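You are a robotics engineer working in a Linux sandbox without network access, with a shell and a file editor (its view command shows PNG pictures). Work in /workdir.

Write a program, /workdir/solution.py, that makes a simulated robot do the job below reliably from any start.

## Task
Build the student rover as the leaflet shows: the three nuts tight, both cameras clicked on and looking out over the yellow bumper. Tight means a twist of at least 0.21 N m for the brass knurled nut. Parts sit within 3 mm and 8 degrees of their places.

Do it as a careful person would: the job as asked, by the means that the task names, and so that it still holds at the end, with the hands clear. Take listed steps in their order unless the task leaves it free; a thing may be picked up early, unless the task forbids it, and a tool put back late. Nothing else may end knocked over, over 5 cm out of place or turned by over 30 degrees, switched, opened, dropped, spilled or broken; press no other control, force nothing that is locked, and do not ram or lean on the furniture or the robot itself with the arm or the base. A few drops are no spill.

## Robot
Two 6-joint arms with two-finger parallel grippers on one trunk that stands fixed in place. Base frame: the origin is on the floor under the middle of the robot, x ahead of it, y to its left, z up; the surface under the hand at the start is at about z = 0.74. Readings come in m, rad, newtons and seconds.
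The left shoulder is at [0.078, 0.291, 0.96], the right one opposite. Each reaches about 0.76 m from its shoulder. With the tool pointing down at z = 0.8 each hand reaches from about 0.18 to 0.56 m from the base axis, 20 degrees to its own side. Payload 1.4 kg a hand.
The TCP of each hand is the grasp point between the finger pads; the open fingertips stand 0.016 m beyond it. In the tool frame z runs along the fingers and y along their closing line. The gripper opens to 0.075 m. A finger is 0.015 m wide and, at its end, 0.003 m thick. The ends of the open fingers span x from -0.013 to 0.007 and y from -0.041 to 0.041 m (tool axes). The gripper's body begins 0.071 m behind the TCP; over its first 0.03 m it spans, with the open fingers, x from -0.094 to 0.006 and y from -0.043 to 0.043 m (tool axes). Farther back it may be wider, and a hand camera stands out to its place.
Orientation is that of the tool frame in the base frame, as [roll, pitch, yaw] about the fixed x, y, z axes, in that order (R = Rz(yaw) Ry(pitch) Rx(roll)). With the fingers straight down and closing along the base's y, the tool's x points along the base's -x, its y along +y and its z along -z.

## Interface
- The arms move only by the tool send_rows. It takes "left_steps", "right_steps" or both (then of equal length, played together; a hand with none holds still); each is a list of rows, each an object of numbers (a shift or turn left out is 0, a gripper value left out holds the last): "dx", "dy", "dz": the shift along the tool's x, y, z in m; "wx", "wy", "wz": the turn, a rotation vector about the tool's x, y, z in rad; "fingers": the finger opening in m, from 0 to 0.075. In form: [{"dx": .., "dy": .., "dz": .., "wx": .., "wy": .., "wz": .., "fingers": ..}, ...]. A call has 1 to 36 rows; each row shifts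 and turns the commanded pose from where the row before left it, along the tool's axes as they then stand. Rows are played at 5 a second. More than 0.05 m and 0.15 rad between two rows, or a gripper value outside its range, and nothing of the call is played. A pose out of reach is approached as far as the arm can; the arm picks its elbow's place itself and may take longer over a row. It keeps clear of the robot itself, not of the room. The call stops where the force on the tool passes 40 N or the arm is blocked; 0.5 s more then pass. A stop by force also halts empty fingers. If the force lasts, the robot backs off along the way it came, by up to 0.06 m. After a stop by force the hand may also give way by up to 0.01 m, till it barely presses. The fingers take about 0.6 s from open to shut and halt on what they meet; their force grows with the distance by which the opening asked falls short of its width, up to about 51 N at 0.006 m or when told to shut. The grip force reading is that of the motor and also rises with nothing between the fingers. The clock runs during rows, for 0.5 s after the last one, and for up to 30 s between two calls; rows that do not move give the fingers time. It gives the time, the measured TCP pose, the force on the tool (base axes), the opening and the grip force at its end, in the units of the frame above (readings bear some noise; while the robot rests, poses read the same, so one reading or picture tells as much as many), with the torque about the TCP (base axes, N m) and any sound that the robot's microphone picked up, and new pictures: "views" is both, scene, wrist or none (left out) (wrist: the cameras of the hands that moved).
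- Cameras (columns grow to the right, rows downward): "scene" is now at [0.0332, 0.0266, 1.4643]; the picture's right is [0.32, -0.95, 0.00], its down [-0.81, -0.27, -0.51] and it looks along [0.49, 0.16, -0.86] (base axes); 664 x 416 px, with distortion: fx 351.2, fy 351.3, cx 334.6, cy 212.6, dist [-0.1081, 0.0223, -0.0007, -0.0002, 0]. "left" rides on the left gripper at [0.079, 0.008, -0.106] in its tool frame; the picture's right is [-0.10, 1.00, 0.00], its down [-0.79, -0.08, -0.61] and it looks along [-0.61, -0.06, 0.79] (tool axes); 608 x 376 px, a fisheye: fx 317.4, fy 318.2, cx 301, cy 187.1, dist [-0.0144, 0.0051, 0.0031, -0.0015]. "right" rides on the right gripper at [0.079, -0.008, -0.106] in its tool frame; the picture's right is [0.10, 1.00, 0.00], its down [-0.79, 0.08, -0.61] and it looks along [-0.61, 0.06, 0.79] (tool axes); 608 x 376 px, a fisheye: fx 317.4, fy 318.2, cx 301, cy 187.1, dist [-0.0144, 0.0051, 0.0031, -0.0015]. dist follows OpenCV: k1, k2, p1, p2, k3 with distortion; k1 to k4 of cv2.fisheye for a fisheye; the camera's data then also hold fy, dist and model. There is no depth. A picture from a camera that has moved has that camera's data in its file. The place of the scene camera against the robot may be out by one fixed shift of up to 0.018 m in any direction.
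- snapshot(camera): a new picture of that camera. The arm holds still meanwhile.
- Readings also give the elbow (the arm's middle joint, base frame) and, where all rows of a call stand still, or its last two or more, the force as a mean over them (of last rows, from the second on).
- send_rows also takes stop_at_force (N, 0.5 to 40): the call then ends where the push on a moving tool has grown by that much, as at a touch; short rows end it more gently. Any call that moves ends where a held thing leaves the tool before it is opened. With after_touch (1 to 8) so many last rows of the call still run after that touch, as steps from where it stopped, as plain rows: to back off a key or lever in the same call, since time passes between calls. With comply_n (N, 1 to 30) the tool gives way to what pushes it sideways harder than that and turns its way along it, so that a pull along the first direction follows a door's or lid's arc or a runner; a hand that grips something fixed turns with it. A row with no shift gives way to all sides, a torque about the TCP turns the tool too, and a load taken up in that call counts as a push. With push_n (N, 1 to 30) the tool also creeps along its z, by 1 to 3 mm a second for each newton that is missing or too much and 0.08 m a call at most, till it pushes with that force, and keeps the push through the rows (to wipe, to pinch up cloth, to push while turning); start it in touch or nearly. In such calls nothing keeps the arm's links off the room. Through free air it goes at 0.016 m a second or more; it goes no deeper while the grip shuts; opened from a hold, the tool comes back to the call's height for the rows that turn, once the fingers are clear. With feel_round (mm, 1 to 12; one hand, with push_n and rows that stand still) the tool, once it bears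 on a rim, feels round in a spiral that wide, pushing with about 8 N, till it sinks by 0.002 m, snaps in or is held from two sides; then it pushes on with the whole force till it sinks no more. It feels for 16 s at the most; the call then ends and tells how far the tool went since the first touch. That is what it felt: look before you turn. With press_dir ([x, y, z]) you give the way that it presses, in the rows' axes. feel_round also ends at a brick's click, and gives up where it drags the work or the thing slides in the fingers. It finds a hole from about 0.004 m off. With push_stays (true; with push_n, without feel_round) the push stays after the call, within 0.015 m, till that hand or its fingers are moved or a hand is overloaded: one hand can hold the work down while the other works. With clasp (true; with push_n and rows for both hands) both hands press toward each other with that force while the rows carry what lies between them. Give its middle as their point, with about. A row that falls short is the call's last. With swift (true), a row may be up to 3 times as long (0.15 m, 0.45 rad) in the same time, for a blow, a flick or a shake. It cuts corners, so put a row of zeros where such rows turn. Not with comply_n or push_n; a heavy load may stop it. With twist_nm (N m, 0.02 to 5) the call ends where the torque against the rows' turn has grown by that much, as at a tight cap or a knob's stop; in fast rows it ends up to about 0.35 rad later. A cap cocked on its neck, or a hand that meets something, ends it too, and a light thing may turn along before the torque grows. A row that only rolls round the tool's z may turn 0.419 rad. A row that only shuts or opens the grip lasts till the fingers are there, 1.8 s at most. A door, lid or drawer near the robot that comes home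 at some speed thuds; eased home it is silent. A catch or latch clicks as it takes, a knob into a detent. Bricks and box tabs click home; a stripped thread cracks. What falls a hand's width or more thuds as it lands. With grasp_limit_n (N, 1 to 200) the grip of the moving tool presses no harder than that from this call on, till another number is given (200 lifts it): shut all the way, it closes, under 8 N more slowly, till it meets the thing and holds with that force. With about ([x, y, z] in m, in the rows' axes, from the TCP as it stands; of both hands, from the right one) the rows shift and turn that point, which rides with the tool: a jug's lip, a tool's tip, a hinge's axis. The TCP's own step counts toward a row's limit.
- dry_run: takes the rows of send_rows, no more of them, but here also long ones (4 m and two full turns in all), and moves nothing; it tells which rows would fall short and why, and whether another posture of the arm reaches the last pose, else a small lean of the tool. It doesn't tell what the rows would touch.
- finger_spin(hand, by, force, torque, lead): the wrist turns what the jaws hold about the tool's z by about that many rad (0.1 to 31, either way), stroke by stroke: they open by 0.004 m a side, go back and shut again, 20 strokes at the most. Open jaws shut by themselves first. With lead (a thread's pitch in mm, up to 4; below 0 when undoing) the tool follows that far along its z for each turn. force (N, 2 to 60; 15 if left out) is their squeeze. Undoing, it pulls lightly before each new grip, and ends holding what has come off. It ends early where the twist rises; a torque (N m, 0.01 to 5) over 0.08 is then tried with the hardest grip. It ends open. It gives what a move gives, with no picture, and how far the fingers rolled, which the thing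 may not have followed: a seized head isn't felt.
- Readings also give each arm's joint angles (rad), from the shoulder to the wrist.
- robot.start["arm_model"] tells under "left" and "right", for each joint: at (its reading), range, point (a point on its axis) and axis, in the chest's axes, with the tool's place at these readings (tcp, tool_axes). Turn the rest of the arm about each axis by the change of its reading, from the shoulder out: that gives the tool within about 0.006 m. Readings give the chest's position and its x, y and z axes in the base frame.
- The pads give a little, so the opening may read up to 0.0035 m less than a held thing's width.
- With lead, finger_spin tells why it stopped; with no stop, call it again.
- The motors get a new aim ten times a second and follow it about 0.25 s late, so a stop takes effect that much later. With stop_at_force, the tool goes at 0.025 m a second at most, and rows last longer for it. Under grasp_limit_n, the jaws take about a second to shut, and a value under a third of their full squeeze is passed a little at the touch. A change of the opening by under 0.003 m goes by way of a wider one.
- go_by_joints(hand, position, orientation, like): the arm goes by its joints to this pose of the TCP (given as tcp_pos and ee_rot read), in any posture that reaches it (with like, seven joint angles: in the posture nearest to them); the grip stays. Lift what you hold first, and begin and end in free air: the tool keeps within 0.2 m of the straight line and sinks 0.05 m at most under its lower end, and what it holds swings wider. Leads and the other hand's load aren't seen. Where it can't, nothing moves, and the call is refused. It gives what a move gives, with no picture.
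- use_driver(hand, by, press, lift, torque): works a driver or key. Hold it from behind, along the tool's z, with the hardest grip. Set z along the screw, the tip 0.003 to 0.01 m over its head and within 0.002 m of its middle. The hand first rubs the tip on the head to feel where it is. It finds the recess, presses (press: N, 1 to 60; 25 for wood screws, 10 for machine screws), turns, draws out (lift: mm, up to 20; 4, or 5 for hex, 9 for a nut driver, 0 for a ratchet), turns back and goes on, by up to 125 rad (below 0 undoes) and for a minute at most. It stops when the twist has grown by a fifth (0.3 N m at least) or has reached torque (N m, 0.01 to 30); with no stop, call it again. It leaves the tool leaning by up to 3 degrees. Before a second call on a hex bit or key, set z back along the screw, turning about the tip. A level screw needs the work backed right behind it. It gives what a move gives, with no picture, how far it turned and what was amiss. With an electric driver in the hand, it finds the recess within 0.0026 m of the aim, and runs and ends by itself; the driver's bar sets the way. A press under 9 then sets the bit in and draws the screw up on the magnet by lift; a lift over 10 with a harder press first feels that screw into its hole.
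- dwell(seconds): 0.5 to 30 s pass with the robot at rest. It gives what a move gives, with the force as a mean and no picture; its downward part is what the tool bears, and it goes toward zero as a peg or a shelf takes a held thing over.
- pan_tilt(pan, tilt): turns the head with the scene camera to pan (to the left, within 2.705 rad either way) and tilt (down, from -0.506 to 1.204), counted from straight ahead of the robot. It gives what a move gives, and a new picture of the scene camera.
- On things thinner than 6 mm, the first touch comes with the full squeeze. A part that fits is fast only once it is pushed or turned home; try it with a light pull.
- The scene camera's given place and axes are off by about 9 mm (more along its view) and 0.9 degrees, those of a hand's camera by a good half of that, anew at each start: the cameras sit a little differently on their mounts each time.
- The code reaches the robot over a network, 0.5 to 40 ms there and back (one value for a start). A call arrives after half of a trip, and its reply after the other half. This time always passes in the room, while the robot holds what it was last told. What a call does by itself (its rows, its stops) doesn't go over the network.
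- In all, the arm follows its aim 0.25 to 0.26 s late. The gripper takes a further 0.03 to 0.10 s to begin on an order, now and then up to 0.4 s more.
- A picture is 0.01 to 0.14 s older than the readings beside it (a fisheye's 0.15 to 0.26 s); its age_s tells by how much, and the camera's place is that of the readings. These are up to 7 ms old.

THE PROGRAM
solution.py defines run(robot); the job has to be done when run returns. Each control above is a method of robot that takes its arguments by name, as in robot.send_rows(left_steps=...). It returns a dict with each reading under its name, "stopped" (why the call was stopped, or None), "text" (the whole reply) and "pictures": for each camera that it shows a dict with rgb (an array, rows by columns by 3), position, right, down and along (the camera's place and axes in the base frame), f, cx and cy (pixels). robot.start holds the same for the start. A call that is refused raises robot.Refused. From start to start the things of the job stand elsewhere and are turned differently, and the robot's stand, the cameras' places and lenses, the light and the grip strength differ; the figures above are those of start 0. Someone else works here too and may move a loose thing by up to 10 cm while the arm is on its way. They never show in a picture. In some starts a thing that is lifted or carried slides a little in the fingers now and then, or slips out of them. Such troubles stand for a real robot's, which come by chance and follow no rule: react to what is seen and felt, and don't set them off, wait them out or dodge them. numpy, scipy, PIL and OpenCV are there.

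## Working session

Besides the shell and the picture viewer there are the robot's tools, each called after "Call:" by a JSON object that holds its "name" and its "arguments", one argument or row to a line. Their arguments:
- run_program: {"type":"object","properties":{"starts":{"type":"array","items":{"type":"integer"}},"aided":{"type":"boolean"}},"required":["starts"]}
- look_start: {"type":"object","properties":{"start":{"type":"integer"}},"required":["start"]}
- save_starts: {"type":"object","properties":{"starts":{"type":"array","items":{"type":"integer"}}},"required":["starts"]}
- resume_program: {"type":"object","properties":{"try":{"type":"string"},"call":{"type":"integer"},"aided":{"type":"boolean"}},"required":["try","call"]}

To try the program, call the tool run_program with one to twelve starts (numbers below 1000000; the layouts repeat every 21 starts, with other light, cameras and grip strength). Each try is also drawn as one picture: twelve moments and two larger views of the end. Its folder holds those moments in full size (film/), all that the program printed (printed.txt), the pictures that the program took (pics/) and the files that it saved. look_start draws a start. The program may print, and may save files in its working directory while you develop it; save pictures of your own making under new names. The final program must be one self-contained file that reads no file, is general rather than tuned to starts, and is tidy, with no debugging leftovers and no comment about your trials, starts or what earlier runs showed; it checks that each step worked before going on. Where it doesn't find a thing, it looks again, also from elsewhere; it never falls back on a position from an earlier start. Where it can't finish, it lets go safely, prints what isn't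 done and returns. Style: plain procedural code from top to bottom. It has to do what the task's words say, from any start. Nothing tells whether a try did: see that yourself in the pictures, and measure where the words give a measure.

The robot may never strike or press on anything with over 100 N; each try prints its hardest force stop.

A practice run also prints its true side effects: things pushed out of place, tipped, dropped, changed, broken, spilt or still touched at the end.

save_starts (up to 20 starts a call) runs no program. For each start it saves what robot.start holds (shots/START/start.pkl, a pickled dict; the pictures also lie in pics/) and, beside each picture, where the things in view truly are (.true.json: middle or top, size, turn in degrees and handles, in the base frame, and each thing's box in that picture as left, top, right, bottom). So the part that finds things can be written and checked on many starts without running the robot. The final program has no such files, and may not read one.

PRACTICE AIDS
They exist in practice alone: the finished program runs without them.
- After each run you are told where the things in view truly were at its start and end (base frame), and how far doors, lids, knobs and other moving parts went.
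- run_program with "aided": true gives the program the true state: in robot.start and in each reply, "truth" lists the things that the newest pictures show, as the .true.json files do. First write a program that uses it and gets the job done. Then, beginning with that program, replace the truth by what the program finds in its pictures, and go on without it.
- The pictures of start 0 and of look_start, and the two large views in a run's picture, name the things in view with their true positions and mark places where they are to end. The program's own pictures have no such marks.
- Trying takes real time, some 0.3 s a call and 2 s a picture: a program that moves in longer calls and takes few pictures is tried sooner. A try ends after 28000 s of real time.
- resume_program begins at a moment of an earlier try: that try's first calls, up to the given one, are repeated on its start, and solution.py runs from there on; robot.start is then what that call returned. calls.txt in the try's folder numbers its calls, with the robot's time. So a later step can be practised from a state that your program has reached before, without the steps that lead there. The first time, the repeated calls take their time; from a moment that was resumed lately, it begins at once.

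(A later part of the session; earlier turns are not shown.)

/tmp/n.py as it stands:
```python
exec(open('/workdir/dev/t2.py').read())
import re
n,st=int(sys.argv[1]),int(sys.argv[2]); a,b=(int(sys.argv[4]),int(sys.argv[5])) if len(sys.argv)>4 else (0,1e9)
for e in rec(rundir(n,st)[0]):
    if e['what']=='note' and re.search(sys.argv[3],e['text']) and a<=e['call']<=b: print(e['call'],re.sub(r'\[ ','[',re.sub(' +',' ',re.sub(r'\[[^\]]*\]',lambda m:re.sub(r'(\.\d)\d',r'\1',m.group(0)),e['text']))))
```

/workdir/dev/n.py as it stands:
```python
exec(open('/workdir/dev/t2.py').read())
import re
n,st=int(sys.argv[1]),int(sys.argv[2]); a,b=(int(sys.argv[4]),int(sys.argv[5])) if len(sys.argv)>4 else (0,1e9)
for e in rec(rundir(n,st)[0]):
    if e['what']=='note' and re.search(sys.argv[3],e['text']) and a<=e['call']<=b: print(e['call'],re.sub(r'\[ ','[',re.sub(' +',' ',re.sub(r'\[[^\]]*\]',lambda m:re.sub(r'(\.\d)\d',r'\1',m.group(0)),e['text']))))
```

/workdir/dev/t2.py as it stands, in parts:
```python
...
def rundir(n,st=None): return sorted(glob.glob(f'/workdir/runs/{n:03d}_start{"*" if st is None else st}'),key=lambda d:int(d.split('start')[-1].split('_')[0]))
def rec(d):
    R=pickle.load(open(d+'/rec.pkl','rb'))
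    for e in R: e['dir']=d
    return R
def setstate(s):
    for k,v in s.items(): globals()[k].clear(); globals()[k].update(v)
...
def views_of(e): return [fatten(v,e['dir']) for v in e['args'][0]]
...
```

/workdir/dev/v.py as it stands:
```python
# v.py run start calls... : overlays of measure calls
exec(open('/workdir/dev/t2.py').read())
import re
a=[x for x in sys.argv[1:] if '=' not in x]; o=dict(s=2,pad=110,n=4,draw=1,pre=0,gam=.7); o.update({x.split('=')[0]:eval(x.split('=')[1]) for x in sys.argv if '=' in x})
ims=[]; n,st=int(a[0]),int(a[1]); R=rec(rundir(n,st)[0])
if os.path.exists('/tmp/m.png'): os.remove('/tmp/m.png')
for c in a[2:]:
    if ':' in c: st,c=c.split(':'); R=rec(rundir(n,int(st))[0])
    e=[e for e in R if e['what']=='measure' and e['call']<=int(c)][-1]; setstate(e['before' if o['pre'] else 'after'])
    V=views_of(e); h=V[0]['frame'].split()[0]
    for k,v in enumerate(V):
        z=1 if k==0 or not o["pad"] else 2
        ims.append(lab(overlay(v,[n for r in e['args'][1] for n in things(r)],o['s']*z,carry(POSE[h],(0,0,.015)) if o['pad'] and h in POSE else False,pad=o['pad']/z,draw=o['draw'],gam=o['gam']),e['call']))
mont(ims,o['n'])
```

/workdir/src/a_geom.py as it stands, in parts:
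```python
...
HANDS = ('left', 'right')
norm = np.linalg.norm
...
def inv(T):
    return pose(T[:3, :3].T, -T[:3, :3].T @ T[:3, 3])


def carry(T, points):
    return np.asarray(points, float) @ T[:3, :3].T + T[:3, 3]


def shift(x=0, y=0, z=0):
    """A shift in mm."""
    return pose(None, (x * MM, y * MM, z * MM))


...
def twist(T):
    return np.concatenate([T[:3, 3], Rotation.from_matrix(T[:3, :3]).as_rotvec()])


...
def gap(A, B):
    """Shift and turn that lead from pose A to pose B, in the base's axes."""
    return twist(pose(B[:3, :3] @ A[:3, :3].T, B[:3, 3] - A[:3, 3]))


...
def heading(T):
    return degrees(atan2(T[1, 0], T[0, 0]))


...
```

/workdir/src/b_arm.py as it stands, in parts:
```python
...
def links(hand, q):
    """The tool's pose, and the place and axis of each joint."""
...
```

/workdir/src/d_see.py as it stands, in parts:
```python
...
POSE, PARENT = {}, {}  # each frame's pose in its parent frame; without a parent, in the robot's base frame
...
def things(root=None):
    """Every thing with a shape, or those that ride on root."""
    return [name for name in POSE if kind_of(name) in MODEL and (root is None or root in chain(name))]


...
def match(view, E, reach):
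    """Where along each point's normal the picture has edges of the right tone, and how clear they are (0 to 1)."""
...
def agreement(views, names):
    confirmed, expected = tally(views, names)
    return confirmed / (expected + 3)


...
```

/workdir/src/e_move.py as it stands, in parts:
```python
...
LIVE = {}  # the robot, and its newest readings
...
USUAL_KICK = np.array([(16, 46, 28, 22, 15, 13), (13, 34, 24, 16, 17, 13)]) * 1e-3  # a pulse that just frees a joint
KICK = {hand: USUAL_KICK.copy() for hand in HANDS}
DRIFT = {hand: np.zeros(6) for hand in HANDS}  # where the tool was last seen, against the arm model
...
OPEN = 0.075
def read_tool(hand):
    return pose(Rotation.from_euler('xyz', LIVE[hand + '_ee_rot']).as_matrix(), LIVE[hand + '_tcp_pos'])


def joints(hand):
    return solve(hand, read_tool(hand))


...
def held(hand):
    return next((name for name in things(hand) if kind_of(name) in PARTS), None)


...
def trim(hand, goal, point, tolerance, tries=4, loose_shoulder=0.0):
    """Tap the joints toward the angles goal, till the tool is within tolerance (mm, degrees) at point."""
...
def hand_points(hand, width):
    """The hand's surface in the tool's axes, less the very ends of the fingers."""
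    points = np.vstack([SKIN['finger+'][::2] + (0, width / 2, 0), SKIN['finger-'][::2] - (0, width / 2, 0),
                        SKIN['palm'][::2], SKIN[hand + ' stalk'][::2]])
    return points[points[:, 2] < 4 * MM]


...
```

View /tmp/m.png

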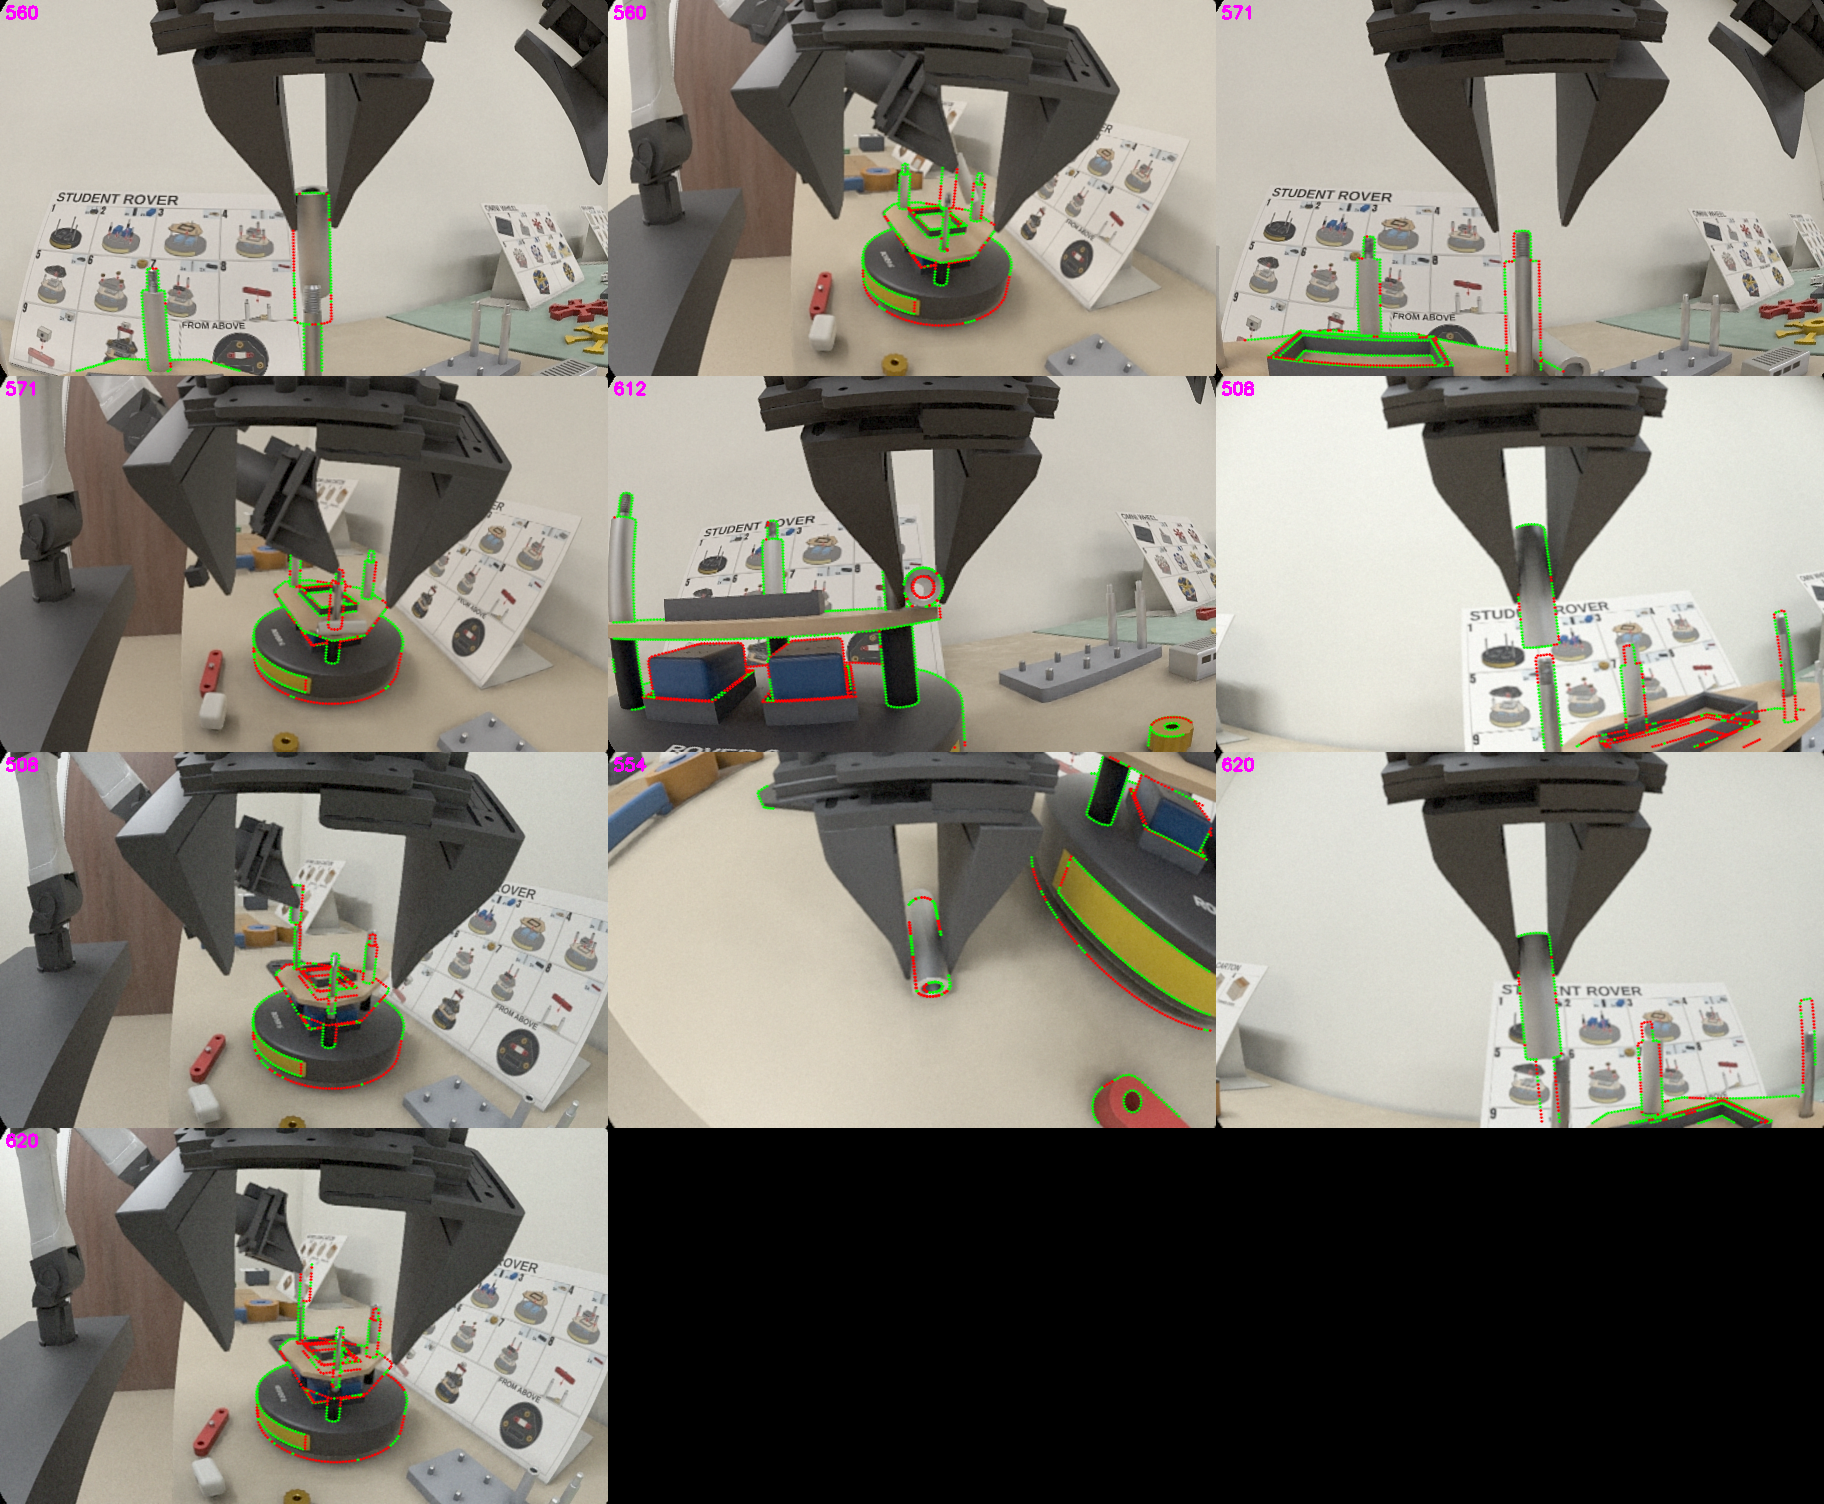

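```bash
cd /workdir && cat > /tmp/q.py <<'E'
import sys; sys.argv[0]='n.py'
exec(open('/workdir/dev/t2.py').read())
import re,collections
S=collections.defaultdict(list)
for n in (21,24):
  for d in rundir(n):
    L=[]; rel=0
    for e in rec(d):
        if e['what']!='note': continue
        t=e['text']
        if t.startswith('PLAN') and 'rel' in t: rel=int(t.split('rel')[1])
        if t.startswith('load'): L.append([float(x) for x in t.split()[1:4]])
        if t.startswith('ENGAGE'):
            k=re.match(r'ENGAGE ([a-z ]+?)(#| \[)',t).group(1); S[k].append((L[-1][0]/L[-2][0],L[-1][0],L[-2][0],L[-2][1],L[-2][2],rel,int(d[-3:]),e['call']))
for k,v in S.items():
    v=np.array(v); print(k,len(v),'rel',np.percentile(v[:,5],[0,50,90,100]),'load',np.percentile(v[:,2],[0,5,50]),'base',np.percentile(v[:,3],[0,5,50]))
    for r in v[np.argsort(v[:,0])[:3]]: print('    ',r)
E
python3 /tmp/q.py; python3 dev/n.py 24 117 . 502 509 | cut -c1-150;  python3 dev/n.py 24 121 'hover|load|WIDE' 536 561 | cut -c1-150
```

```text
short post 66 rel [ 0. 30. 35. 75.] load [0.51 0.62 0.71] base [0.63 0.67 0.78]
     [  0.9    0.63   0.7    0.68 234.    35.   102.   143.  ]
     [  0.93   0.7    0.75   0.71 133.5   40.   115.   134.  ]
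     [  0.95   0.7    0.74   0.8  230.5   35.   120.   156.  ]
battery 44 rel [ 0.  5. 30. 30.] load [0.49 0.51 0.64] base [0.5  0.58 0.65]
     [  0.64   0.38   0.59   0.61 589.5   10.   109.   179.  ]
     [  0.69   0.35   0.51   0.61 588.5   15.   101.   160.  ]
     [  0.69   0.38   0.55   0.62 488.    15.   117.   267.  ]
plywood deck 22 rel [ 0.  5. 14. 15.] load [0.66 0.67 0.71] base [0.35 0.39 0.56]
     [  0.97   0.66   0.68   0.56  11.     5.   113.   362.  ]
     [  0.97   0.7    0.72   0.56 361.5    0.   103.   277.  ]
     [  0.97   0.7    0.72   0.66   8.5    5.   111.   238.  ]
long post 70 rel [30.  40.  60.5 80. ] load [0.47 0.68 0.74] base [0.47 0.67 0.75]
     [  0.93   0.71   0.76   0.76 506.5   40.   106.   321.  ]
     [  0.94   0.65   0.69   0.69 569.    35.   102.   345.  ]
     [  0.95   0.71   0.75   0.78 211.5   45.   105.   386.  ]
computer 18 rel [ 5.  5. 25. 35.] load [0.75 0.76 0.84] base [0.62 0.65 0.69]
     [  0.96   0.77   0.8    0.68 570.5    5.   102.   445.  ]
     [  0.97   0.84   0.87   0.62 565.    25.   103.   472.  ]
     [  0.97   0.86   0.89   0.69 511.5   25.   120.   423.  ]
top deck 18 rel [10. 15. 20. 20.] load [0.72 0.73 0.74] base [0.54 0.57 0.6 ]
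     [  0.95   0.7    0.74   0.58 489.5   15.   105.   485.  ]
     [  0.95   0.7    0.74   0.59 502.5   15.   110.   557.  ]
     [  0.95   0.72   0.76   0.62 491.    15.   104.   483.  ]
nut 50 rel [ 5. 15. 25. 55.] load [0.2  0.36 0.61] base [0.56 0.68 0.77]
     [  0.8    0.16   0.2    0.56 772.    55.   115.   799.  ]
     [  0.92   0.66   0.72   0.76 705.    10.   103.   768.  ]
     [  0.94   0.63   0.67   0.77 689.5   10.   107.   785.  ]
black camera 13 rel [ 0.  0. 10. 10.] load [0.53 0.55 0.59] base [0.6  0.61 0.62]
     [   0.87    0.55    0.63    0.63 1058.5     5.    104.   1068.  ]
     [   0.88    0.53    0.6     0.61 1136.5     0.    119.   1169.  ]
     [   0.91    0.59    0.65    0.62 1098.      0.    118.   1192.  ]
mast 28 rel [40. 50. 55. 55.] load [0.72 0.73 0.81] base [0.63 0.64 0.69]
     [   0.94    0.76    0.81    0.65  453.5    45.    112.   1217.  ]
     [   0.95    0.79    0.83    0.65  774.     55.    109.   1113.  ]
     [   0.98    0.8     0.82    0.69  442.     40.    105.   1091.  ]
crossbar 13 rel [20. 30. 30. 30.] load [0.65 0.67 0.85] base [0.55 0.56 0.67]
     [   0.92    0.78    0.85    0.65 1000.     25.    104.   1185.  ]
     [   0.92    0.81    0.88    0.65  964.5    25.    112.   1307.  ]
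     [   0.93    0.82    0.88    0.68  961.     30.    109.   1155.  ]
white camera 12 rel [25. 30. 30. 35.] load [0.73 0.74 0.81] base [0.67 0.68 0.69]
     [   0.81    0.66    0.81    0.68 1046.     30.    106.   1264.  ]
     [   0.82    0.69    0.84    0.72  985.2    30.    111.   1210.  ]
     [   0.84    0.68    0.81    0.7  1015.4    30.    109.   1202.  ]
502 CHECK picked long post#1 cpu 214 real 1158
502 insert 1.64
508 load 0.71 0.36 793.5 [0.4 0.0 -0.2 -0.1 16.4 -0.3]
508 TROUBLE long post#1 the rover is not where it was ['insert', 'enter', 'line_up']
542 WIDE grip#left [6.4 1.4 -0.6 -34.0 -47.1 57.6]
542 load 0.49 0.66 490.5 [6.6 1.4 -0.8 -34.2 -48.1 58. ]
542 hover 0 [-3.3 2.9 2.6] [3.4 -2.5 0.2]
549 load 0.47 0.68 494.0 [6.8 1.5 -1.0 -36.3 -40.1 60.9]
549 hover 1 [0.1 0.9 6.2] [0.2 -0.7 0.2]
553 load 0.53 0.66 496.5 [6.9 1.5 -1.1 -37.6 -34.8 63.1 ]
553 hover 2 [0.0 -0.1 2.5] [0.2 -0.0 0.2]
557 load 0.47 0.69 492.5 [7.0 1.5 -1.3 -38.3 -40.2 64.6]
557 hover 3 [0.5 -0.1 5.8] [0.1 -0.9 0.2]
560 load 0.49 0.71 557.5 [6.7 1.4 -0.9 -35.8 -44.6 60.5]
```

```bash
cd /workdir && python3 dev/v.py 24 121 535 542 pad=120 s=2 n=3
```

```text
(no output)
```

View /tmp/m.png

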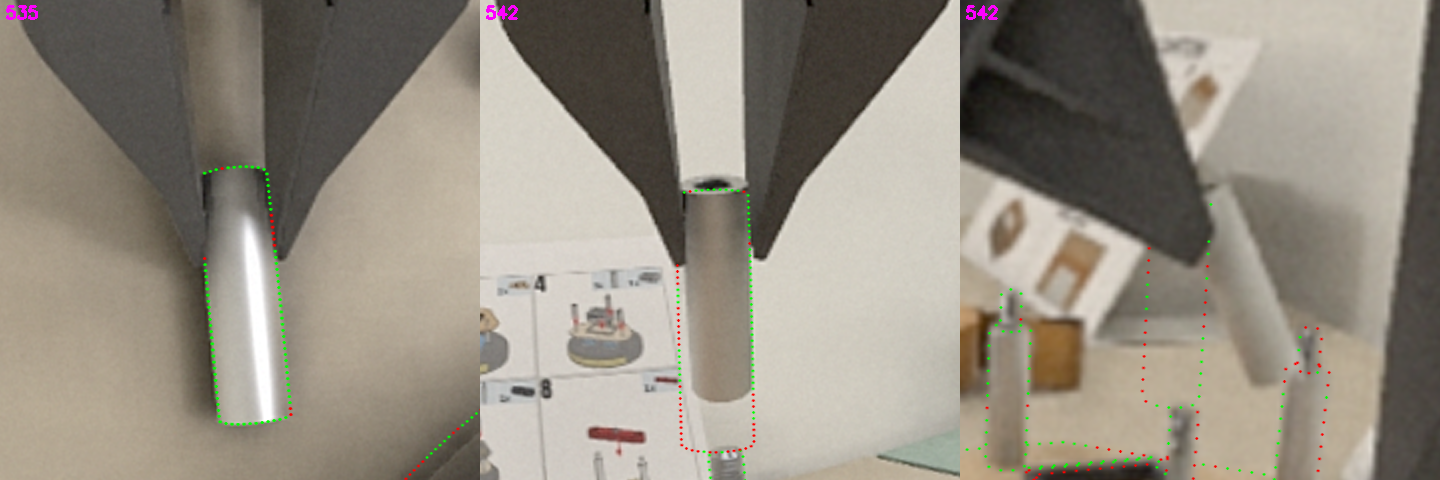

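```bash
cd /workdir && cat > /tmp/q.py <<'E'
import sys; sys.argv[0]='n.py'
exec(open('/workdir/dev/t2.py').read())
import re,collections
for n in (21,24):
  for d in rundir(n):
    for e in rec(d):
        if e['what']=='note' and e['text'].startswith('PLAN'): plan=e['text'][5:]
        if e['what']=='measure' and len(e['args'])>2:
            for f in e['args'][2]:
                if 'grip' in f:
                    x=twist(inv(e['before']['POSE'][f])@e['after']['POSE'][f])*U
                    if norm(x[:3])>2.5 or norm(x[3:])>4:
                        setstate(e['after']); V=views_of(e)
                        print(d[-3:],e['call'],plan,x.round(1),np.array([agreement([v],[held(f[5:])]) for v in V]))
E
python3 /tmp/q.py
```

```text
102 428 computer 0.86 left 48 l0 p5 y-0 rel5 [ 1.6 -0.7 -2.1  0.4  1.1  0.4] [0.8]
105 249 plywood deck 2.15 left 55 l0 p5 y85 rel5 [ 0.4 -0.   4.7  0.2 -1.2  0.4] [0.69]
105 1153 crossbar 3.21 left 20 l0 p-25 y86 rel25 [-2.   0.3  4.3  0.  -2.3 -0.1] [0.66 0.69]
114 334 plywood deck 2.13 left 55 l0 p15 y-240 rel15 [ 1.1  0.   4.4  0.5 -0.4  0.3] [0.75]
117 486 long post#1 5.42 left 16 l90 p15 y-42 p15 y30 to l90 0.35 0.33 [ 3.1  0.1 -1.2  0.7 -4.6  2.3] [0.48]
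117 742 long post#1 2.21 left 16 l88 p-28 y32 rel60 [-2.5 -0.8  6.4 -0.4  1.8  0.7] [0.77 0.63]
121 542 long post#2 2.89 left 16 l91 p-24 y-130 rel65 [ 6.6  1.5 -0.9 -2.  -2.8  3.3] [0.55 0.29]
```

```bash
cd /workdir && cat > /tmp/q.py <<'E'
import sys; sys.argv[0]='n.py'
exec(open('/workdir/dev/t2.py').read())
import re,collections
out=[]
for n in (21,24):
  for d in rundir(n):
    m={}
    for e in rec(d):
        if e['what']=='note' and e['text'].startswith('PLAN'): plan=e['text'][5:17]
        if e['what']=='call' and e['call']>60:
            LIVE.update(e['reply']); A,B=read_tool('left'),read_tool('right')
            if norm(gap(A,B)[:3])<.27 and (e['name']=='go_by_joints' or 'other arm' in LIVE['text']):
                dd=cKDTree(carry(A,hand_points('left',.02)[::3])).query(carry(B,hand_points('right',OPEN)[::3]))[0].min()
                m[plan,'other arm' in LIVE['text']]=min(m.get((plan,'other arm' in LIVE['text']),9),dd)
    out+=[(round(v*1e3),d[-3:],k) for k,v in m.items()]
for o in sorted(out)[:14]: print(o)
E
python3 /tmp/q.py
```

```text
(17, '121', ('long post#2 ', True))
(22, '121', ('long post#2 ', False))
(113, '103', ('long post#2 ', False))
(115, '111', ('long post#2 ', False))
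(126, '103', ('plywood deck', False))
(128, '110', ('plywood deck', False))
(128, '119', ('plywood deck', False))
(129, '100', ('top deck 1.4', False))
(130, '118', ('nut#2 1.18 l', False))
(130, '120', ('nut#2 0.93 l', False))
(131, '113', ('short post#2', False))
(134, '101', ('nut#1 3.78 l', False))
(135, '110', ('black camera', False))
(135, '115', ('top deck 1.7', False))
```

```bash
cd /workdir && cat > /tmp/q.py <<'E'
import sys; sys.argv[0]='n.py'
exec(open('/workdir/dev/t2.py').read())
R=rec(rundir(24,117)[0])
for e in R:
    if e['what']=='measure' and e['call'] in range(380,770) and len(e['args'][0])==2:
        setstate(e['before']); V=views_of(e); a=[agreement([v],things('base')) for v in V]
        setstate(e['after']); b=[agreement([v],things('base')) for v in V]
        print(e['call'],np.array(a),np.array(b),POSE['base'][:2,3]*1e3,round(heading(POSE['base']),1),(DRIFT['left']*U).round(1),(DRIFT['right']*U).round(1))
E
python3 /tmp/q.py | awk 'NR%2==1'
```

```text
385 [0.48 0.29] [0.66 0.63] [481.03 195.96] -1.6 [-0.8  0.9  0.7 -0.2  0.1 -0.1] [ 0.7 -0.7  0.7  0.4 -0.1 -0.1]
398 [0.64 0.62] [0.67 0.64] [481.01 196.27] -1.6 [-1.  -0.4  0.5 -0.5  0.1 -0.3] [ 1.  -0.1  0.1  0.4 -0.1  0.1]
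410 [0.65 0.63] [0.65 0.64] [480.91 196.37] -1.6 [-1.1 -0.4  0.4 -0.5  0.1 -0.3] [ 1.3 -0.2  0.3  0.4 -0.1  0.1]
420 [0.47 0.61] [0.66 0.64] [480.79 196.35] -1.7 [-0.4 -0.6 -0.4 -0.6  0.1 -0.2] [ 0.8  0.   0.   0.4 -0.1  0.2]
578 [0.29 0.3 ] [0.37 0.39] [480.25 195.86] -1.6 [ 0.2  0.2 -0.5  0.1 -0.2  0.1] [ 0.  -0.5  0.8  0.3  0.1 -0.1]
591 [0.51 0.37] [0.52 0.38] [480.17 196.36] -1.6 [10.3 -5.2 -3.8  3.3  5.1 -1. ] [-0.9 -1.8  0.6  0.3 -0.2  0.2]
602 [0.4  0.39] [0.66 0.4 ] [479.96 196.02] -1.6 [  8.1 -15.2   1.2   7.    4.8   0.7] [-1.  -2.1  0.5  0.3 -0.2  0.1]
614 [0.49 0.39] [0.59 0.4 ] [480.11 195.8 ] -1.6 [  8.1 -14.9   2.5   6.9   4.6   1. ] [-1.3 -2.   0.6  0.4 -0.1 -0. ]
628 [0.42 0.4 ] [0.53 0.41] [480.64 196.03] -1.5 [  7.2 -15.3   2.9   6.8   4.3   0.8] [-1.5 -2.   1.1  0.4 -0.2  0. ]
641 [0.43 0.38] [0.62 0.4 ] [480.46 195.11] -1.6 [  6.7 -13.8   2.6   6.8   4.2   0.8] [-0.6 -1.6  0.8  0.2 -0.  -0. ]
653 [0.52 0.4 ] [0.6  0.41] [480.7  194.97] -1.5 [  6.3 -13.2   2.9   6.5   4.4   0.6] [-0.7 -2.   1.3  0.3  0.1  0.1]
665 [0.44 0.4 ] [0.59 0.41] [480.5  194.96] -1.4 [  6.6 -12.5   2.6   6.4   4.4   0.4] [-0.6 -2.6  1.2  0.2 -0.   0.2]
679 [0.24 0.53] [0.33 0.64] [480.37 194.93] -1.7 [  6.8 -12.5   3.3   6.4   4.2   0.6] [-0.6 -2.6  0.5  0.2  0.1  0.1]
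687 [0.31 0.65] [0.34 0.65] [480.64 194.45] -1.6 [  6.2 -11.3   4.6   6.1   4.5   0.5] [-0.5 -2.8  0.   0.2  0.1  0.1]
746 [0.45 0.63] [0.79 0.64] [481.2  196.29] -1.7 [ 0.1 -0.1  1.3 -0.1 -0.6 -0.1] [ 0.2 -1.2  0.6  0.3  0.1 -0.1]
758 [0.61 0.61] [0.78 0.66] [481.22 195.89] -1.8 [ 0.2  1.   1.7 -0.2 -0.6 -0. ] [ 0.1 -1.5  0.2  0.2 -0.  -0.1]
766 [0.61 0.6 ] [0.78 0.65] [481.12 196.22] -1.7 [ 0.4  0.2  1.9 -0.2 -0.5 -0.1] [ 0.1 -1.4  0.4  0.3 -0.  -0.1]
```

```bash
cd /workdir && cat > /tmp/q.py <<'E'
import sys; sys.argv[0]='n.py'
exec(open('/workdir/dev/t2.py').read())
import re,collections
D=collections.defaultdict(list)
for n in (21,24):
  for d in rundir(n):
    for e in rec(d):
        if e['what']=='trim' and not (d[-3:]=='114' and e['call']>740):
            h,goal,pt,tol=e['args'][:4]; r=[]
            for s in ('before','after'):
                setstate(e[s]); A=links(h,joints(h))[0]@shift(z=10); x=twist(inv(links(h,goal)[0]@shift(z=10))@A)*U; r+=[abs(x[0]),abs(x[1]),abs(x[2])]
            D[tol[:3],int(np.digitize(goal[2],[.72,.85,1.1]))].append(r+[e['result']])
for k in sorted(D):
    v=np.array(D[k]); print(k,len(v),'taps %.1f'%v[:,6].mean(),'pre',*[np.percentile(v[:,i],[50,95,100]).round(1) for i in range(3)],'post',*[np.percentile(v[:,i],[50,95,100]).round(1) for i in range(3,6)])
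E
python3 /tmp/q.py
```

```text
((0.5, 0.5, 1.5), 1) 1 taps 3.0 pre [0.1 0.1 0.1] [0.5 0.5 0.5] [0.6 0.6 0.6] post [2.1 2.1 2.1] [0.3 0.3 0.3] [4.7 4.7 4.7]
((0.5, 0.5, 1.5), 2) 114 taps 1.8 pre [0.6 2.6 4.2] [0.5 2.3 3.5] [0.8 4.9 5.5] post [0.4 1.6 4.1] [0.2 0.7 1.1] [0.5 2.5 5.5]
((0.5, 0.5, 1.5), 3) 1255 taps 1.7 pre [0.6 2.9 6.8] [ 0.4  1.9 10. ] [ 0.8  3.5 10.6] post [0.4 2.1 4.8] [0.2 1.  2.5] [0.6 2.4 5.9]
((0.8, 0.8, 1.2), 0) 1 taps 4.0 pre [1.1 1.1 1.1] [0.4 0.4 0.4] [1.2 1.2 1.2] post [1.4 1.4 1.4] [1.6 1.6 1.6] [2. 2. 2.]
((0.8, 0.8, 1.2), 1) 10 taps 3.3 pre [2.3 4.2 4.6] [1.  1.6 1.7] [2.  3.  3.3] post [0.7 3.5 4.4] [0.5 2.5 3.1] [0.9 1.8 2. ]
((0.8, 0.8, 1.2), 2) 194 taps 3.0 pre [1.7 4.8 9. ] [0.8 2.  3. ] [ 1.5  3.5 15.5] post [0.7 3.3 8.1] [0.3 1.2 4.4] [ 0.7  1.8 15.9]
((0.8, 0.8, 1.2), 3) 232 taps 2.1 pre [0.9 3.3 5.3] [0.7 2.2 4.1] [0.7 2.2 8.7] post [0.4 1.7 3.6] [0.3 0.9 2.6] [0.4 1.2 9. ]
((1.5, 1.5, 4), 0) 5 taps 1.6 pre [0.7 4.2 4.7] [2.4 2.9 2.9] [2.8 3.  3. ] post [0.5 2.7 3.1] [0.3 1.  1.1] [1.4 2.7 3. ]
((1.5, 1.5, 4), 1) 16 taps 1.6 pre [2.3 7.2 9. ] [1.2 2.8 3.7] [1.3 3.8 4.4] post [1.1 2.6 3.3] [0.7 1.  1.2] [1.3 2.4 2.7]
((1.5, 1.5, 4), 2) 203 taps 1.1 pre [1.8 4.8 6.8] [1.  2.3 3.7] [1.6 3.2 4.1] post [ 1.1  3.  14. ] [0.4 1.3 4.3] [1.3 2.5 8.3]
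((1.5, 1.5, 4), 3) 214 taps 0.8 pre [1.  2.9 4.2] [0.8 2.3 7.3] [0.7 2.1 4.3] post [0.6 1.5 2.3] [0.5 1.2 1.5] [0.7 1.8 2.8]
((2, 2.5, 2), 0) 37 taps 1.3 pre [1.7 3.6 5.7] [1.  2.7 3. ] [1.3 3.2 4.2] post [0.5 2.4 5.4] [0.6 1.4 4.4] [0.8 2.8 7. ]
((2, 2.5, 2), 1) 183 taps 1.5 pre [ 2.1  3.4 15.8] [ 1.7  3.2 10.3] [0.9 3.4 9. ] post [ 0.8  1.9 16.4] [0.6 1.9 7.7] [ 0.6  1.7 10.2]
((2, 2.5, 2), 2) 114 taps 0.7 pre [1.4 2.7 3.7] [1.3 2.9 4.2] [1.  2.  2.7] post [0.6 1.8 2.1] [0.6 1.6 2. ] [0.8 1.5 2.3]
((2, 2.5, 2), 3) 386 taps 0.6 pre [1.5 3.5 8.8] [0.9 2.6 4. ] [0.7 2.4 3.8] post [0.6 1.8 2.6] [0.5 1.5 2.1] [0.6 1.6 2. ]
```

```bash
cd /workdir && cat > /tmp/q.py <<'E'
import sys; sys.argv[0]='n.py'
exec(open('/workdir/dev/t2.py').read())
import re,collections
for n in (21,24):
  for d in rundir(n):
    R=rec(d); C={e['call']:e for e in R if e['what']=='call'}; plan=''; bad=0; tot=0
    for e in R:
        if e['what']=='note' and e['text'].startswith('PLAN'): plan=e['text'][5:17]
        if e['what']=='trim' and not (d[-3:]=='114' and e['call']>740):
            h,goal,pt,tol=e['args'][:4]; r=[]
            for L in [e['before']['LIVE']]+[C[e['call']+1+i]['reply'] for i in range(e['result'])]:
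                LIVE.update(L); A=links(h,joints(h))[0]@shift(z=10); x=twist(inv(links(h,goal)[0]@shift(z=10))@A)*U; r.append(norm(x[:3]))
            if tol[0]>.5: tot+=1; bad+=r[-1]>3
            if r[-1]>4.5 and tol[0]>.5: print('   ',d[-3:],e['call'],plan,h[0],tol[0],'q2 %.2f'%goal[2],np.round(r,1))
    print(d[-3:],bad,tot,([e for e in R if e['what']=='check'][-1]['state']['KICK']['left']/USUAL_KICK)[:,:4].ravel())
E
python3 /tmp/q.py
```

```text
    100 254 long post#0  l 1.5 q2 0.90 [ 2.7  3.6  5.6 11.8 16.8]
    100 365 computer 2.6 l 0.8 q2 0.82 [2.9 2.4 1.6 1.5 5.8]
100 4 58 [1.02 0.99 0.87 0.7  0.86 1.15 0.74 1.12]
    101 137 battery#0 3. l 0.8 q2 0.86 [1.4 1.5 2.4 3.3 8. ]
101 4 52 [1.21 0.7  1.06 1.23 0.82 0.99 0.98 1.16]
102 2 88 [1.07 0.82 0.73 0.7  1.25 1.02 0.71 1.12]
103 5 99 [1.05 0.74 0.78 1.08 0.87 1.06 0.82 1.17]
104 3 88 [1.25 0.73 0.78 0.92 0.79 0.76 0.7  1.25]
105 3 89 [1.23 0.88 0.82 1.13 0.86 1.1  0.73 0.89]
106 6 89 [0.71 0.81 0.89 1.24 0.98 0.96 0.7  1.09]
    107 352 long post#1  l 0.8 q2 0.94 [4.3 4.4 3.8 2.  6. ]
107 1 91 [1.21 0.77 1.25 0.83 1.05 0.85 0.7  1.25]
108 2 88 [0.9  0.8  0.89 0.89 0.79 1.14 0.7  0.98]
109 5 87 [0.95 0.7  1.21 1.   0.74 0.89 0.7  0.82]
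    110 41 short post#0 l 0.8 q2 1.09 [2.5 1.4 1.5 1.4 8.8]
110 2 93 [1.07 0.7  1.11 0.79 0.75 0.81 0.83 0.77]
111 1 86 [0.93 0.81 0.84 0.81 0.85 0.86 0.82 0.87]
    112 1227 mast#1 1.66  l 1.5 q2 1.00 [6.1 6.5 6.2 5.8 5.8]
112 2 97 [0.98 0.83 0.77 0.7  0.83 0.95 0.89 1.01]
    113 447 long post#2  l 0.8 q2 0.97 [2.8 3.6 2.1 4.5 4.8]
113 1 26 [0.9  0.89 0.91 0.7  0.77 0.96 0.76 0.78]
    114 40 short post#0 l 1.5 q2 0.94 [2.1 2.  2.1 2.6 7.4]
    114 433 long post#2  l 1.5 q2 1.04 [5.4 6.2 5.3 4.7 4.8]
    114 695 nut#0 1.63 l l 2 q2 0.69 [2.8 5.  7.  5.6 7.4]
    114 733 nut#0 1.63 l l 2 q2 0.71 [ 2.2  3.2  3.  10.2  9.9]
114 5 44 [1.25 0.96 1.16 1.25 1.25 1.19 1.06 1.25]
    115 158 battery#0 5. r 0.8 q2 1.03 [15.6 16.2 16.2 16.2 16.1]
    115 1232 nut#1 3.54 l l 0.8 q2 1.60 [8.3 8.3 8.3 8.2 8.2]
115 5 70 [0.75 0.7  0.9  0.7  0.99 1.02 1.03 0.78]
116 0 15 [1.07 1.01 1.05 0.81 0.88 1.15 0.7  0.74]
    117 547 long post#1  l 0.8 q2 2.09 [9.2 9.5 9.5 9.6 9.5]
117 4 34 [0.7  0.7  0.77 0.89 0.79 0.75 1.04 1.08]
    118 650 nut#0 2.21 l l 2 q2 0.78 [ 3.3  2.3  2.6  7.9 10.1]
    118 661 nut#0 2.21 l l 2 q2 0.79 [18.8 19.7 19.  17.6 16. ]
    118 672 nut#0 2.21 l l 2 q2 0.78 [19.5 19.8 19.8 19.7 19.7]
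    118 683 nut#0 2.21 l l 2 q2 0.78 [19.7 16.8 14.9 13.8 13.7]
118 8 102 [1.16 1.01 0.76 0.7  1.05 1.06 0.77 1.25]
    119 465 computer 1.1 l 0.8 q2 1.09 [2.3 2.6 2.4 1.1 5.7]
119 3 96 [1.25 0.7  0.96 1.04 1.08 0.84 0.76 0.7 ]
120 3 75 [1.06 0.95 0.81 0.7  0.7  1.08 0.89 0.7 ]
121 1 28 [1.16 0.71 0.88 1.04 0.86 1.06 0.7  0.7 ]
```

```bash
cd /workdir && cat > dev/taps.py <<'E'
import sys; sys.argv[0]='n.py'
exec(open('/workdir/dev/t2.py').read())
T=[]
for n in map(int,sys.argv[1:]):
  for d in rundir(n):
    R=rec(d); C={e['call']:e for e in R if e['what']=='call'}
    for h in HANDS: KICK[h]=USUAL_KICK.copy()
    for e in R:
        if e['what']=='trim':
            h,goal,pt,tol=e['args'][:4]; setstate(e['before']); k=[e['call']]
            def play(hand,aims,**kw):
                q=joints(hand); k[0]+=1; prev=C[max(c for c in C if c<k[0])]; LIVE.update(C[k[0]]['reply'])
                T.append(dict(start=int(d[-3:]),call=k[0],hand=hand,q=q,step=aims[2]-aims[0],pulse=aims[1]-aims[0],got=joints(hand)-q,tol=tol[0],kick=KICK[hand].copy(),bias=C[k[0]]['aim'][hand]-q-(aims[2]-aims[0]),prev=prev['aim'][hand]-q,pt=pt))
            try: trim(*e['args'],**e['kw'])
            except KeyError: pass
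pickle.dump(T,open('/tmp/taps.pkl','wb')); print(len(T))
E
python3 dev/taps.py 21 24; cat > /tmp/q.py <<'E'
import pickle,numpy as np
np.set_printoptions(suppress=True,linewidth=200,precision=1)
T=pickle.load(open('/tmp/taps.pkl','rb')); T=[t for t in T if not(t['start']==114 and t['call']>738)]
S,G,P,Q=[np.array([t[k] for t in T])*1e3 for k in('step','got','pulse','q')]
for far in (1,0):
  for a in(-1,0,1):
    for b in(-1,0,1):
        m=(np.sign(S[:,1])==a)&(np.sign(S[:,2])==b)&((Q[:,2]<1150)==far); E=(G-S)[m]
        print(far,a,b,m.sum(),'step',np.median(S[m,1:4],0),'err1',np.percentile(E[:,1],[2,25,50,75,98]),'err2',np.percentile(E[:,2],[2,25,50,75,98]),'err3',np.percentile(E[:,3],[2,50,98]))
for s,c in((100,254),(101,137),(110,41),(114,733),(118,650),(119,465)):
    for t in T:
        if t['start']==s and c<t['call']<=c+4: print(s,t['call'],'step',t['step'][1:4]*1e3,'pulse',t['pulse'][1:4]*1e3,'got',t['got'][1:4]*1e3,'bias',t['bias'][1:4]*1e3)
E
python3 /tmp/q.py
```

```text
4512
1 -1 -1 97 step [-3.4 -5.1  0. ] err1 [-19.3  -3.7  -0.2   2.1   6.7] err2 [-16.8  -5.3  -0.1   7.1  26.7] err3 [-20.2  -2.3   5. ]
1 -1 0 215 step [-3.7  0.  -1.1] err1 [-6.7 -0.1  1.6  3.3  9. ] err2 [-4.7 -0.7  1.4  4.2 17. ] err3 [-11.9  -0.8   5.1]
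numpy/_core/fromnumeric.py:3860: RuntimeWarning: Mean of empty slice.
  return _methods._mean(a, axis=axis, dtype=dtype,
numpy/_core/_methods.py:136: RuntimeWarning: invalid value encountered in divide
  ret = um.true_divide(
Traceback (most recent call last):
  File "/tmp/q.py", line 9, in <module>
    print(far,a,b,m.sum(),'step',np.median(S[m,1:4],0),'err1',np.percentile(E[:,1],[2,25,50,75,98]),'err2',np.percentile(E[:,2],[2,25,50,75,98]),'err3',np.percentile(E[:,3],[2,50,98]))
                                                              ~~~~~~~~~~~~~^^^^^^^^^^^^^^^^^^^^^^^^
IndexError: index -1 is out of bounds for axis 0 with size 0
```

```bash
cd /workdir && sed -i 's/^        print(far,a,b/        if m.any(): print(far,a,b/' /tmp/q.py && python3 /tmp/q.py 2>&1 | tail -50
```

```text
1 -1 -1 97 step [-3.4 -5.1  0. ] err1 [-19.3  -3.7  -0.2   2.1   6.7] err2 [-16.8  -5.3  -0.1   7.1  26.7] err3 [-20.2  -2.3   5. ]
1 -1 0 215 step [-3.7  0.  -1.1] err1 [-6.7 -0.1  1.6  3.3  9. ] err2 [-4.7 -0.7  1.4  4.2 17. ] err3 [-11.9  -0.8   5.1]
1 0 -1 149 step [ 0.  -4.  -2.1] err1 [-4.8 -1.7 -0.6  0.6  3. ] err2 [-20.2  -5.    0.6   4.5  11.3] err3 [-9.8 -1.3  4.5]
1 0 0 208 step [0. 0. 0.] err1 [-3.4 -1.  -0.1  0.8  2.8] err2 [-6.5 -1.8  0.   1.7  9.9] err3 [-9.7 -0.5  6.4]
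1 0 1 237 step [ 0.   4.  -2.2] err1 [-5.6 -1.7 -0.2  1.3  6.3] err2 [-13.3  -2.6   0.5   6.2  17.4] err3 [-9.2 -0.3  7.8]
1 1 -1 2 step [ 3.7 -4.1 -6.2] err1 [-1.8 -1.4 -0.9 -0.5 -0.1] err2 [2.9 4.  5.2 6.5 7.6] err3 [-4.  -2.1 -0.2]
1 1 0 477 step [3.3 0.  0. ] err1 [-7.7 -4.3 -2.9 -1.3  6.7] err2 [-7.2 -2.1 -0.1  1.9 10.8] err3 [-7.3 -0.2  6.5]
1 1 1 350 step [3.9 3.7 0. ] err1 [-15.9  -5.1  -3.1   0.1   7.3] err2 [-23.8  -3.7   0.6   7.2  24.6] err3 [-25.4  -0.2  13.7]
0 -1 -1 115 step [-3.7 -3.7 -3.1] err1 [-15.4  -3.6  -0.2   2.6   9. ] err2 [-10.5  -1.7   1.1   3.7   7.4] err3 [-11.4  -0.9   4. ]
0 -1 0 1103 step [-4.1  0.  -0.8] err1 [-13.8  -3.8   0.3   3.    8.2] err2 [-3.3 -0.8  0.3  1.5  5.7] err3 [-7.2 -0.3  5.3]
0 -1 1 10 step [-4.   4.4 -2.7] err1 [-14.6  -7.5  -5.1  -1.3   0.1] err2 [-3.8 -1.6  1.8  4.9  6.9] err3 [-6.1 -0.7  4.6]
0 0 -1 124 step [ 0.  -3.4 -4.7] err1 [-1.9 -0.7  0.2  1.   2.6] err2 [-11.1  -3.9  -0.6   2.4   6.1] err3 [-6.8 -1.1  4.1]
0 0 0 619 step [0. 0. 0.] err1 [-2.4 -0.7 -0.   0.6  2.2] err2 [-3.3 -0.9  0.   1.   3.7] err3 [-6.5  0.1  5.8]
0 0 1 64 step [0.  2.8 0. ] err1 [-3.  -1.3 -0.4  0.5  1.8] err2 [-6.1 -3.1 -1.8  1.6 15.6] err3 [-4.2  0.2  6.6]
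0 1 -1 6 step [ 3.5 -3.1 -2.8] err1 [-5.  -3.8 -2.3 -1.3  2.2] err2 [-0.9  0.2  2.3  3.3  4.6] err3 [-1.8 -0.3  8.2]
0 1 0 641 step [3.5 0.  0. ] err1 [-4.5 -1.1  2.5  7.1 14. ] err2 [-3.3 -1.   0.1  0.9  3.1] err3 [-5.2  0.3  8.7]
0 1 1 59 step [5.2 3.6 0. ] err1 [-21.1  -3.3  -0.4   2.    7.9] err2 [-6.4 -3.1 -0.9  4.5  9.6] err3 [-8.1  0.3 34.4]
100 255 step [3. 0. 3.] pulse [30.4  0.  23.6] got [-1.5 -0.3  0.6] bias [-1.4 -3.2 -1. ]
100 256 step [4.4 0.  3.1] pulse [33.9  0.  25.4] got [ 0.5 -7.4  5.1] bias [-1.4 -3.2 -1. ]
100 257 step [5.  4.9 0. ] pulse [36.1 23.8  0. ] got [  4.5 -26.6  13.5] bias [-1.4 -3.2 -1. ]
100 258 step [10.2  8.4  6.5] pulse [42.8 30.8 31. ] got [  7.8 -30.3  18.9] bias [-1.4 -3.2 -1. ]
101 138 step [-2.3  0.   0. ] pulse [-49.   0.   0.] got [ 0.1 -1.4  2.1] bias [-0.2 -1.4 -0.5]
101 139 step [ 0.  -3.2  1.6] pulse [  0.  -28.4  21.7] got [-2.   8.  -5.9] bias [-0.2 -1.4 -0.5]
101 140 step [-2.5 -2.4  0. ] pulse [-50.2 -29.1   0. ] got [-6.2 -5.2 -2. ] bias [-0.2 -1.4 -0.5]
101 141 step [2.8 3.2 2. ] pulse [38.7 21.4 24.1] got [ -0.3  35.3 -15.4] bias [-0.2 -1.4 -0.5]
110 42 step [ 0.  -5.1  0. ] pulse [  0.  -35.3   0. ] got [ 0.5 -3.6  1.6] bias [-0.4 -0.2  1.1]
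110 43 step [ 0.  -3.1  0. ] pulse [  0. -33.   0.] got [ 0.4 -0.5  0.1] bias [-0.4 -0.2  1.1]
110 44 step [ 0.  -3.1  0. ] pulse [  0.  -34.1   0. ] got [-1.5 -3.6 -2.1] bias [-0.4 -0.2  1.1]
110 45 step [0.  2.  1.5] pulse [ 0.  26.8 19. ] got [ 2.2 17.2  5.7] bias [-0.4 -0.2  1.1]
114 734 step [ 0.   6.  -7.3] pulse [  0.   25.4 -30.1] got [ 7.4  2.9 -0.6] bias [-1.5 -2.3  1. ]
114 735 step [-2.3 -5.2  0. ] pulse [-48.4 -30.7   0. ] got [-6.2 -8.  -2.6] bias [-1.5 -2.3  1. ]
114 736 step [2.5 4.6 0. ] pulse [26.9 24.5  0. ] got [  5.9 -36.1  14.8] bias [-1.5 -2.3  1. ]
114 737 step [ 8.3 16.6  0. ] pulse [34.2 43.6  0. ] got [ 18.4 -34.1  22. ] bias [-1.5 -2.3  1. ]
118 651 step [0.  5.5 1.5] pulse [ 0.  28.5 17.5] got [-3.4  5.6 -2.3] bias [-2.2 -2.9 -2.2]
118 652 step [0.  6.2 0. ] pulse [ 0.  29.5  0. ] got [ 1.4 11.4  0.3] bias [-2.2 -2.9 -2.2]
118 653 step [ 0. -6.  0.] pulse [  0.  -34.7   0. ] got [  2.1 -31.5   2.5] bias [-2.2 -2.9 -2.2]
118 654 step [ 4.8 10.2  8.2] pulse [44.7 33.3 32.9] got [  6.8 -25.7  21.9] bias [-2.2 -2.9 -2.2]
119 466 step [0.  3.6 0. ] pulse [ 0.  23.9  0. ] got [ 8.6 -2.4  3.4] bias [-0.6 -2.7  1.4]
119 467 step [-3.4 -2.6  3.8] pulse [-36.4 -31.5  20. ] got [ -1.3 -10.    4.1] bias [-0.6 -2.7  1.4]
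119 468 step [0.  2.2 4.6] pulse [ 0.  23.9 21.4] got [ 1.4 -2.4  8.2] bias [-0.6 -2.7  1.4]
119 469 step [0.  1.6 0. ] pulse [ 0.  25.2  0. ] got [-0.5 18.5 -4.6] bias [-0.6 -2.7  1.4]
```

```bash
cd /workdir; cat > /tmp/q.py <<'E'
import sys; sys.argv[0]='n.py'
exec(open('/workdir/dev/t2.py').read())
np.set_printoptions(suppress=True,linewidth=200,precision=1)
T=pickle.load(open('/tmp/taps.pkl','rb')); T=[t for t in T if not(t['start']==114 and t['call']>738)]
G={}; DT=[]
for n in map(int,sys.argv[1:]):
  for d in rundir(n):
    R=[e for e in rec(d) if e['what']=='call']
    G[int(d[-3:])]=[(e['call'],e['opts']['hand']) for e in R if e['name']=='go_by_joints']
    DT+=[b['reply']['time_s']-a['reply']['time_s'] for a,b in zip(R,R[1:]) if b['name']=='go_by_joints']
print('settle time',np.percentile(DT,[5,50,95]))
rows=[]
for t in T:
    last=max(c for c,h in G[t['start']] if c<t['call'] and h==t['hand'])
    k=sum(1 for u in T if u['start']==t['start'] and last<u['call']<t['call'])
    A=links(t['hand'],t['q']+t['step'])[0]; B=links(t['hand'],t['q']+t['got'])[0]
    rows.append((k,t['q'][2],norm(gap(A,B)[:3])*1e3))
rows=np.array(rows)
for lo,hi in((0,.85),(.85,1.15),(1.15,1.5),(1.5,4)):
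    print(lo,*['| %d: %d %s'%(a,m.sum(),np.percentile(rows[m,2],[50,95])) for a,b in((0,0),(1,1),(2,3),(4,6),(7,99)) for m in [(rows[:,1]>lo)&(rows[:,1]<hi)&(rows[:,0]>=a)&(rows[:,0]<=b)] if m.any()])
E
cp /tmp/q.py dev/taps2.py; python3 /tmp/q.py 21 24
```

```text
settle time [0.7 0.7 0.8]
0 | 0: 197 [2.1 5.8] | 1: 98 [2.1 7. ] | 2: 82 [ 2. 13.] | 4: 8 [2.4 4.8] | 7: 1 [2.6 2.6]
0.85 | 0: 336 [2.1 5. ] | 1: 271 [1.9 4.9] | 2: 439 [1.6 4.9] | 4: 234 [1.5 4.4] | 7: 69 [1.3 4.5]
1.15 | 0: 333 [1.4 3.4] | 1: 202 [1.3 3.3] | 2: 293 [1.2 3.7] | 4: 220 [1.1 3.1] | 7: 183 [1.  2.5]
1.5 | 0: 327 [1.8 5.6] | 1: 258 [1.8 5.2] | 2: 396 [1.8 4.8] | 4: 300 [1.4 3.8] | 7: 229 [1.  3.7]
```

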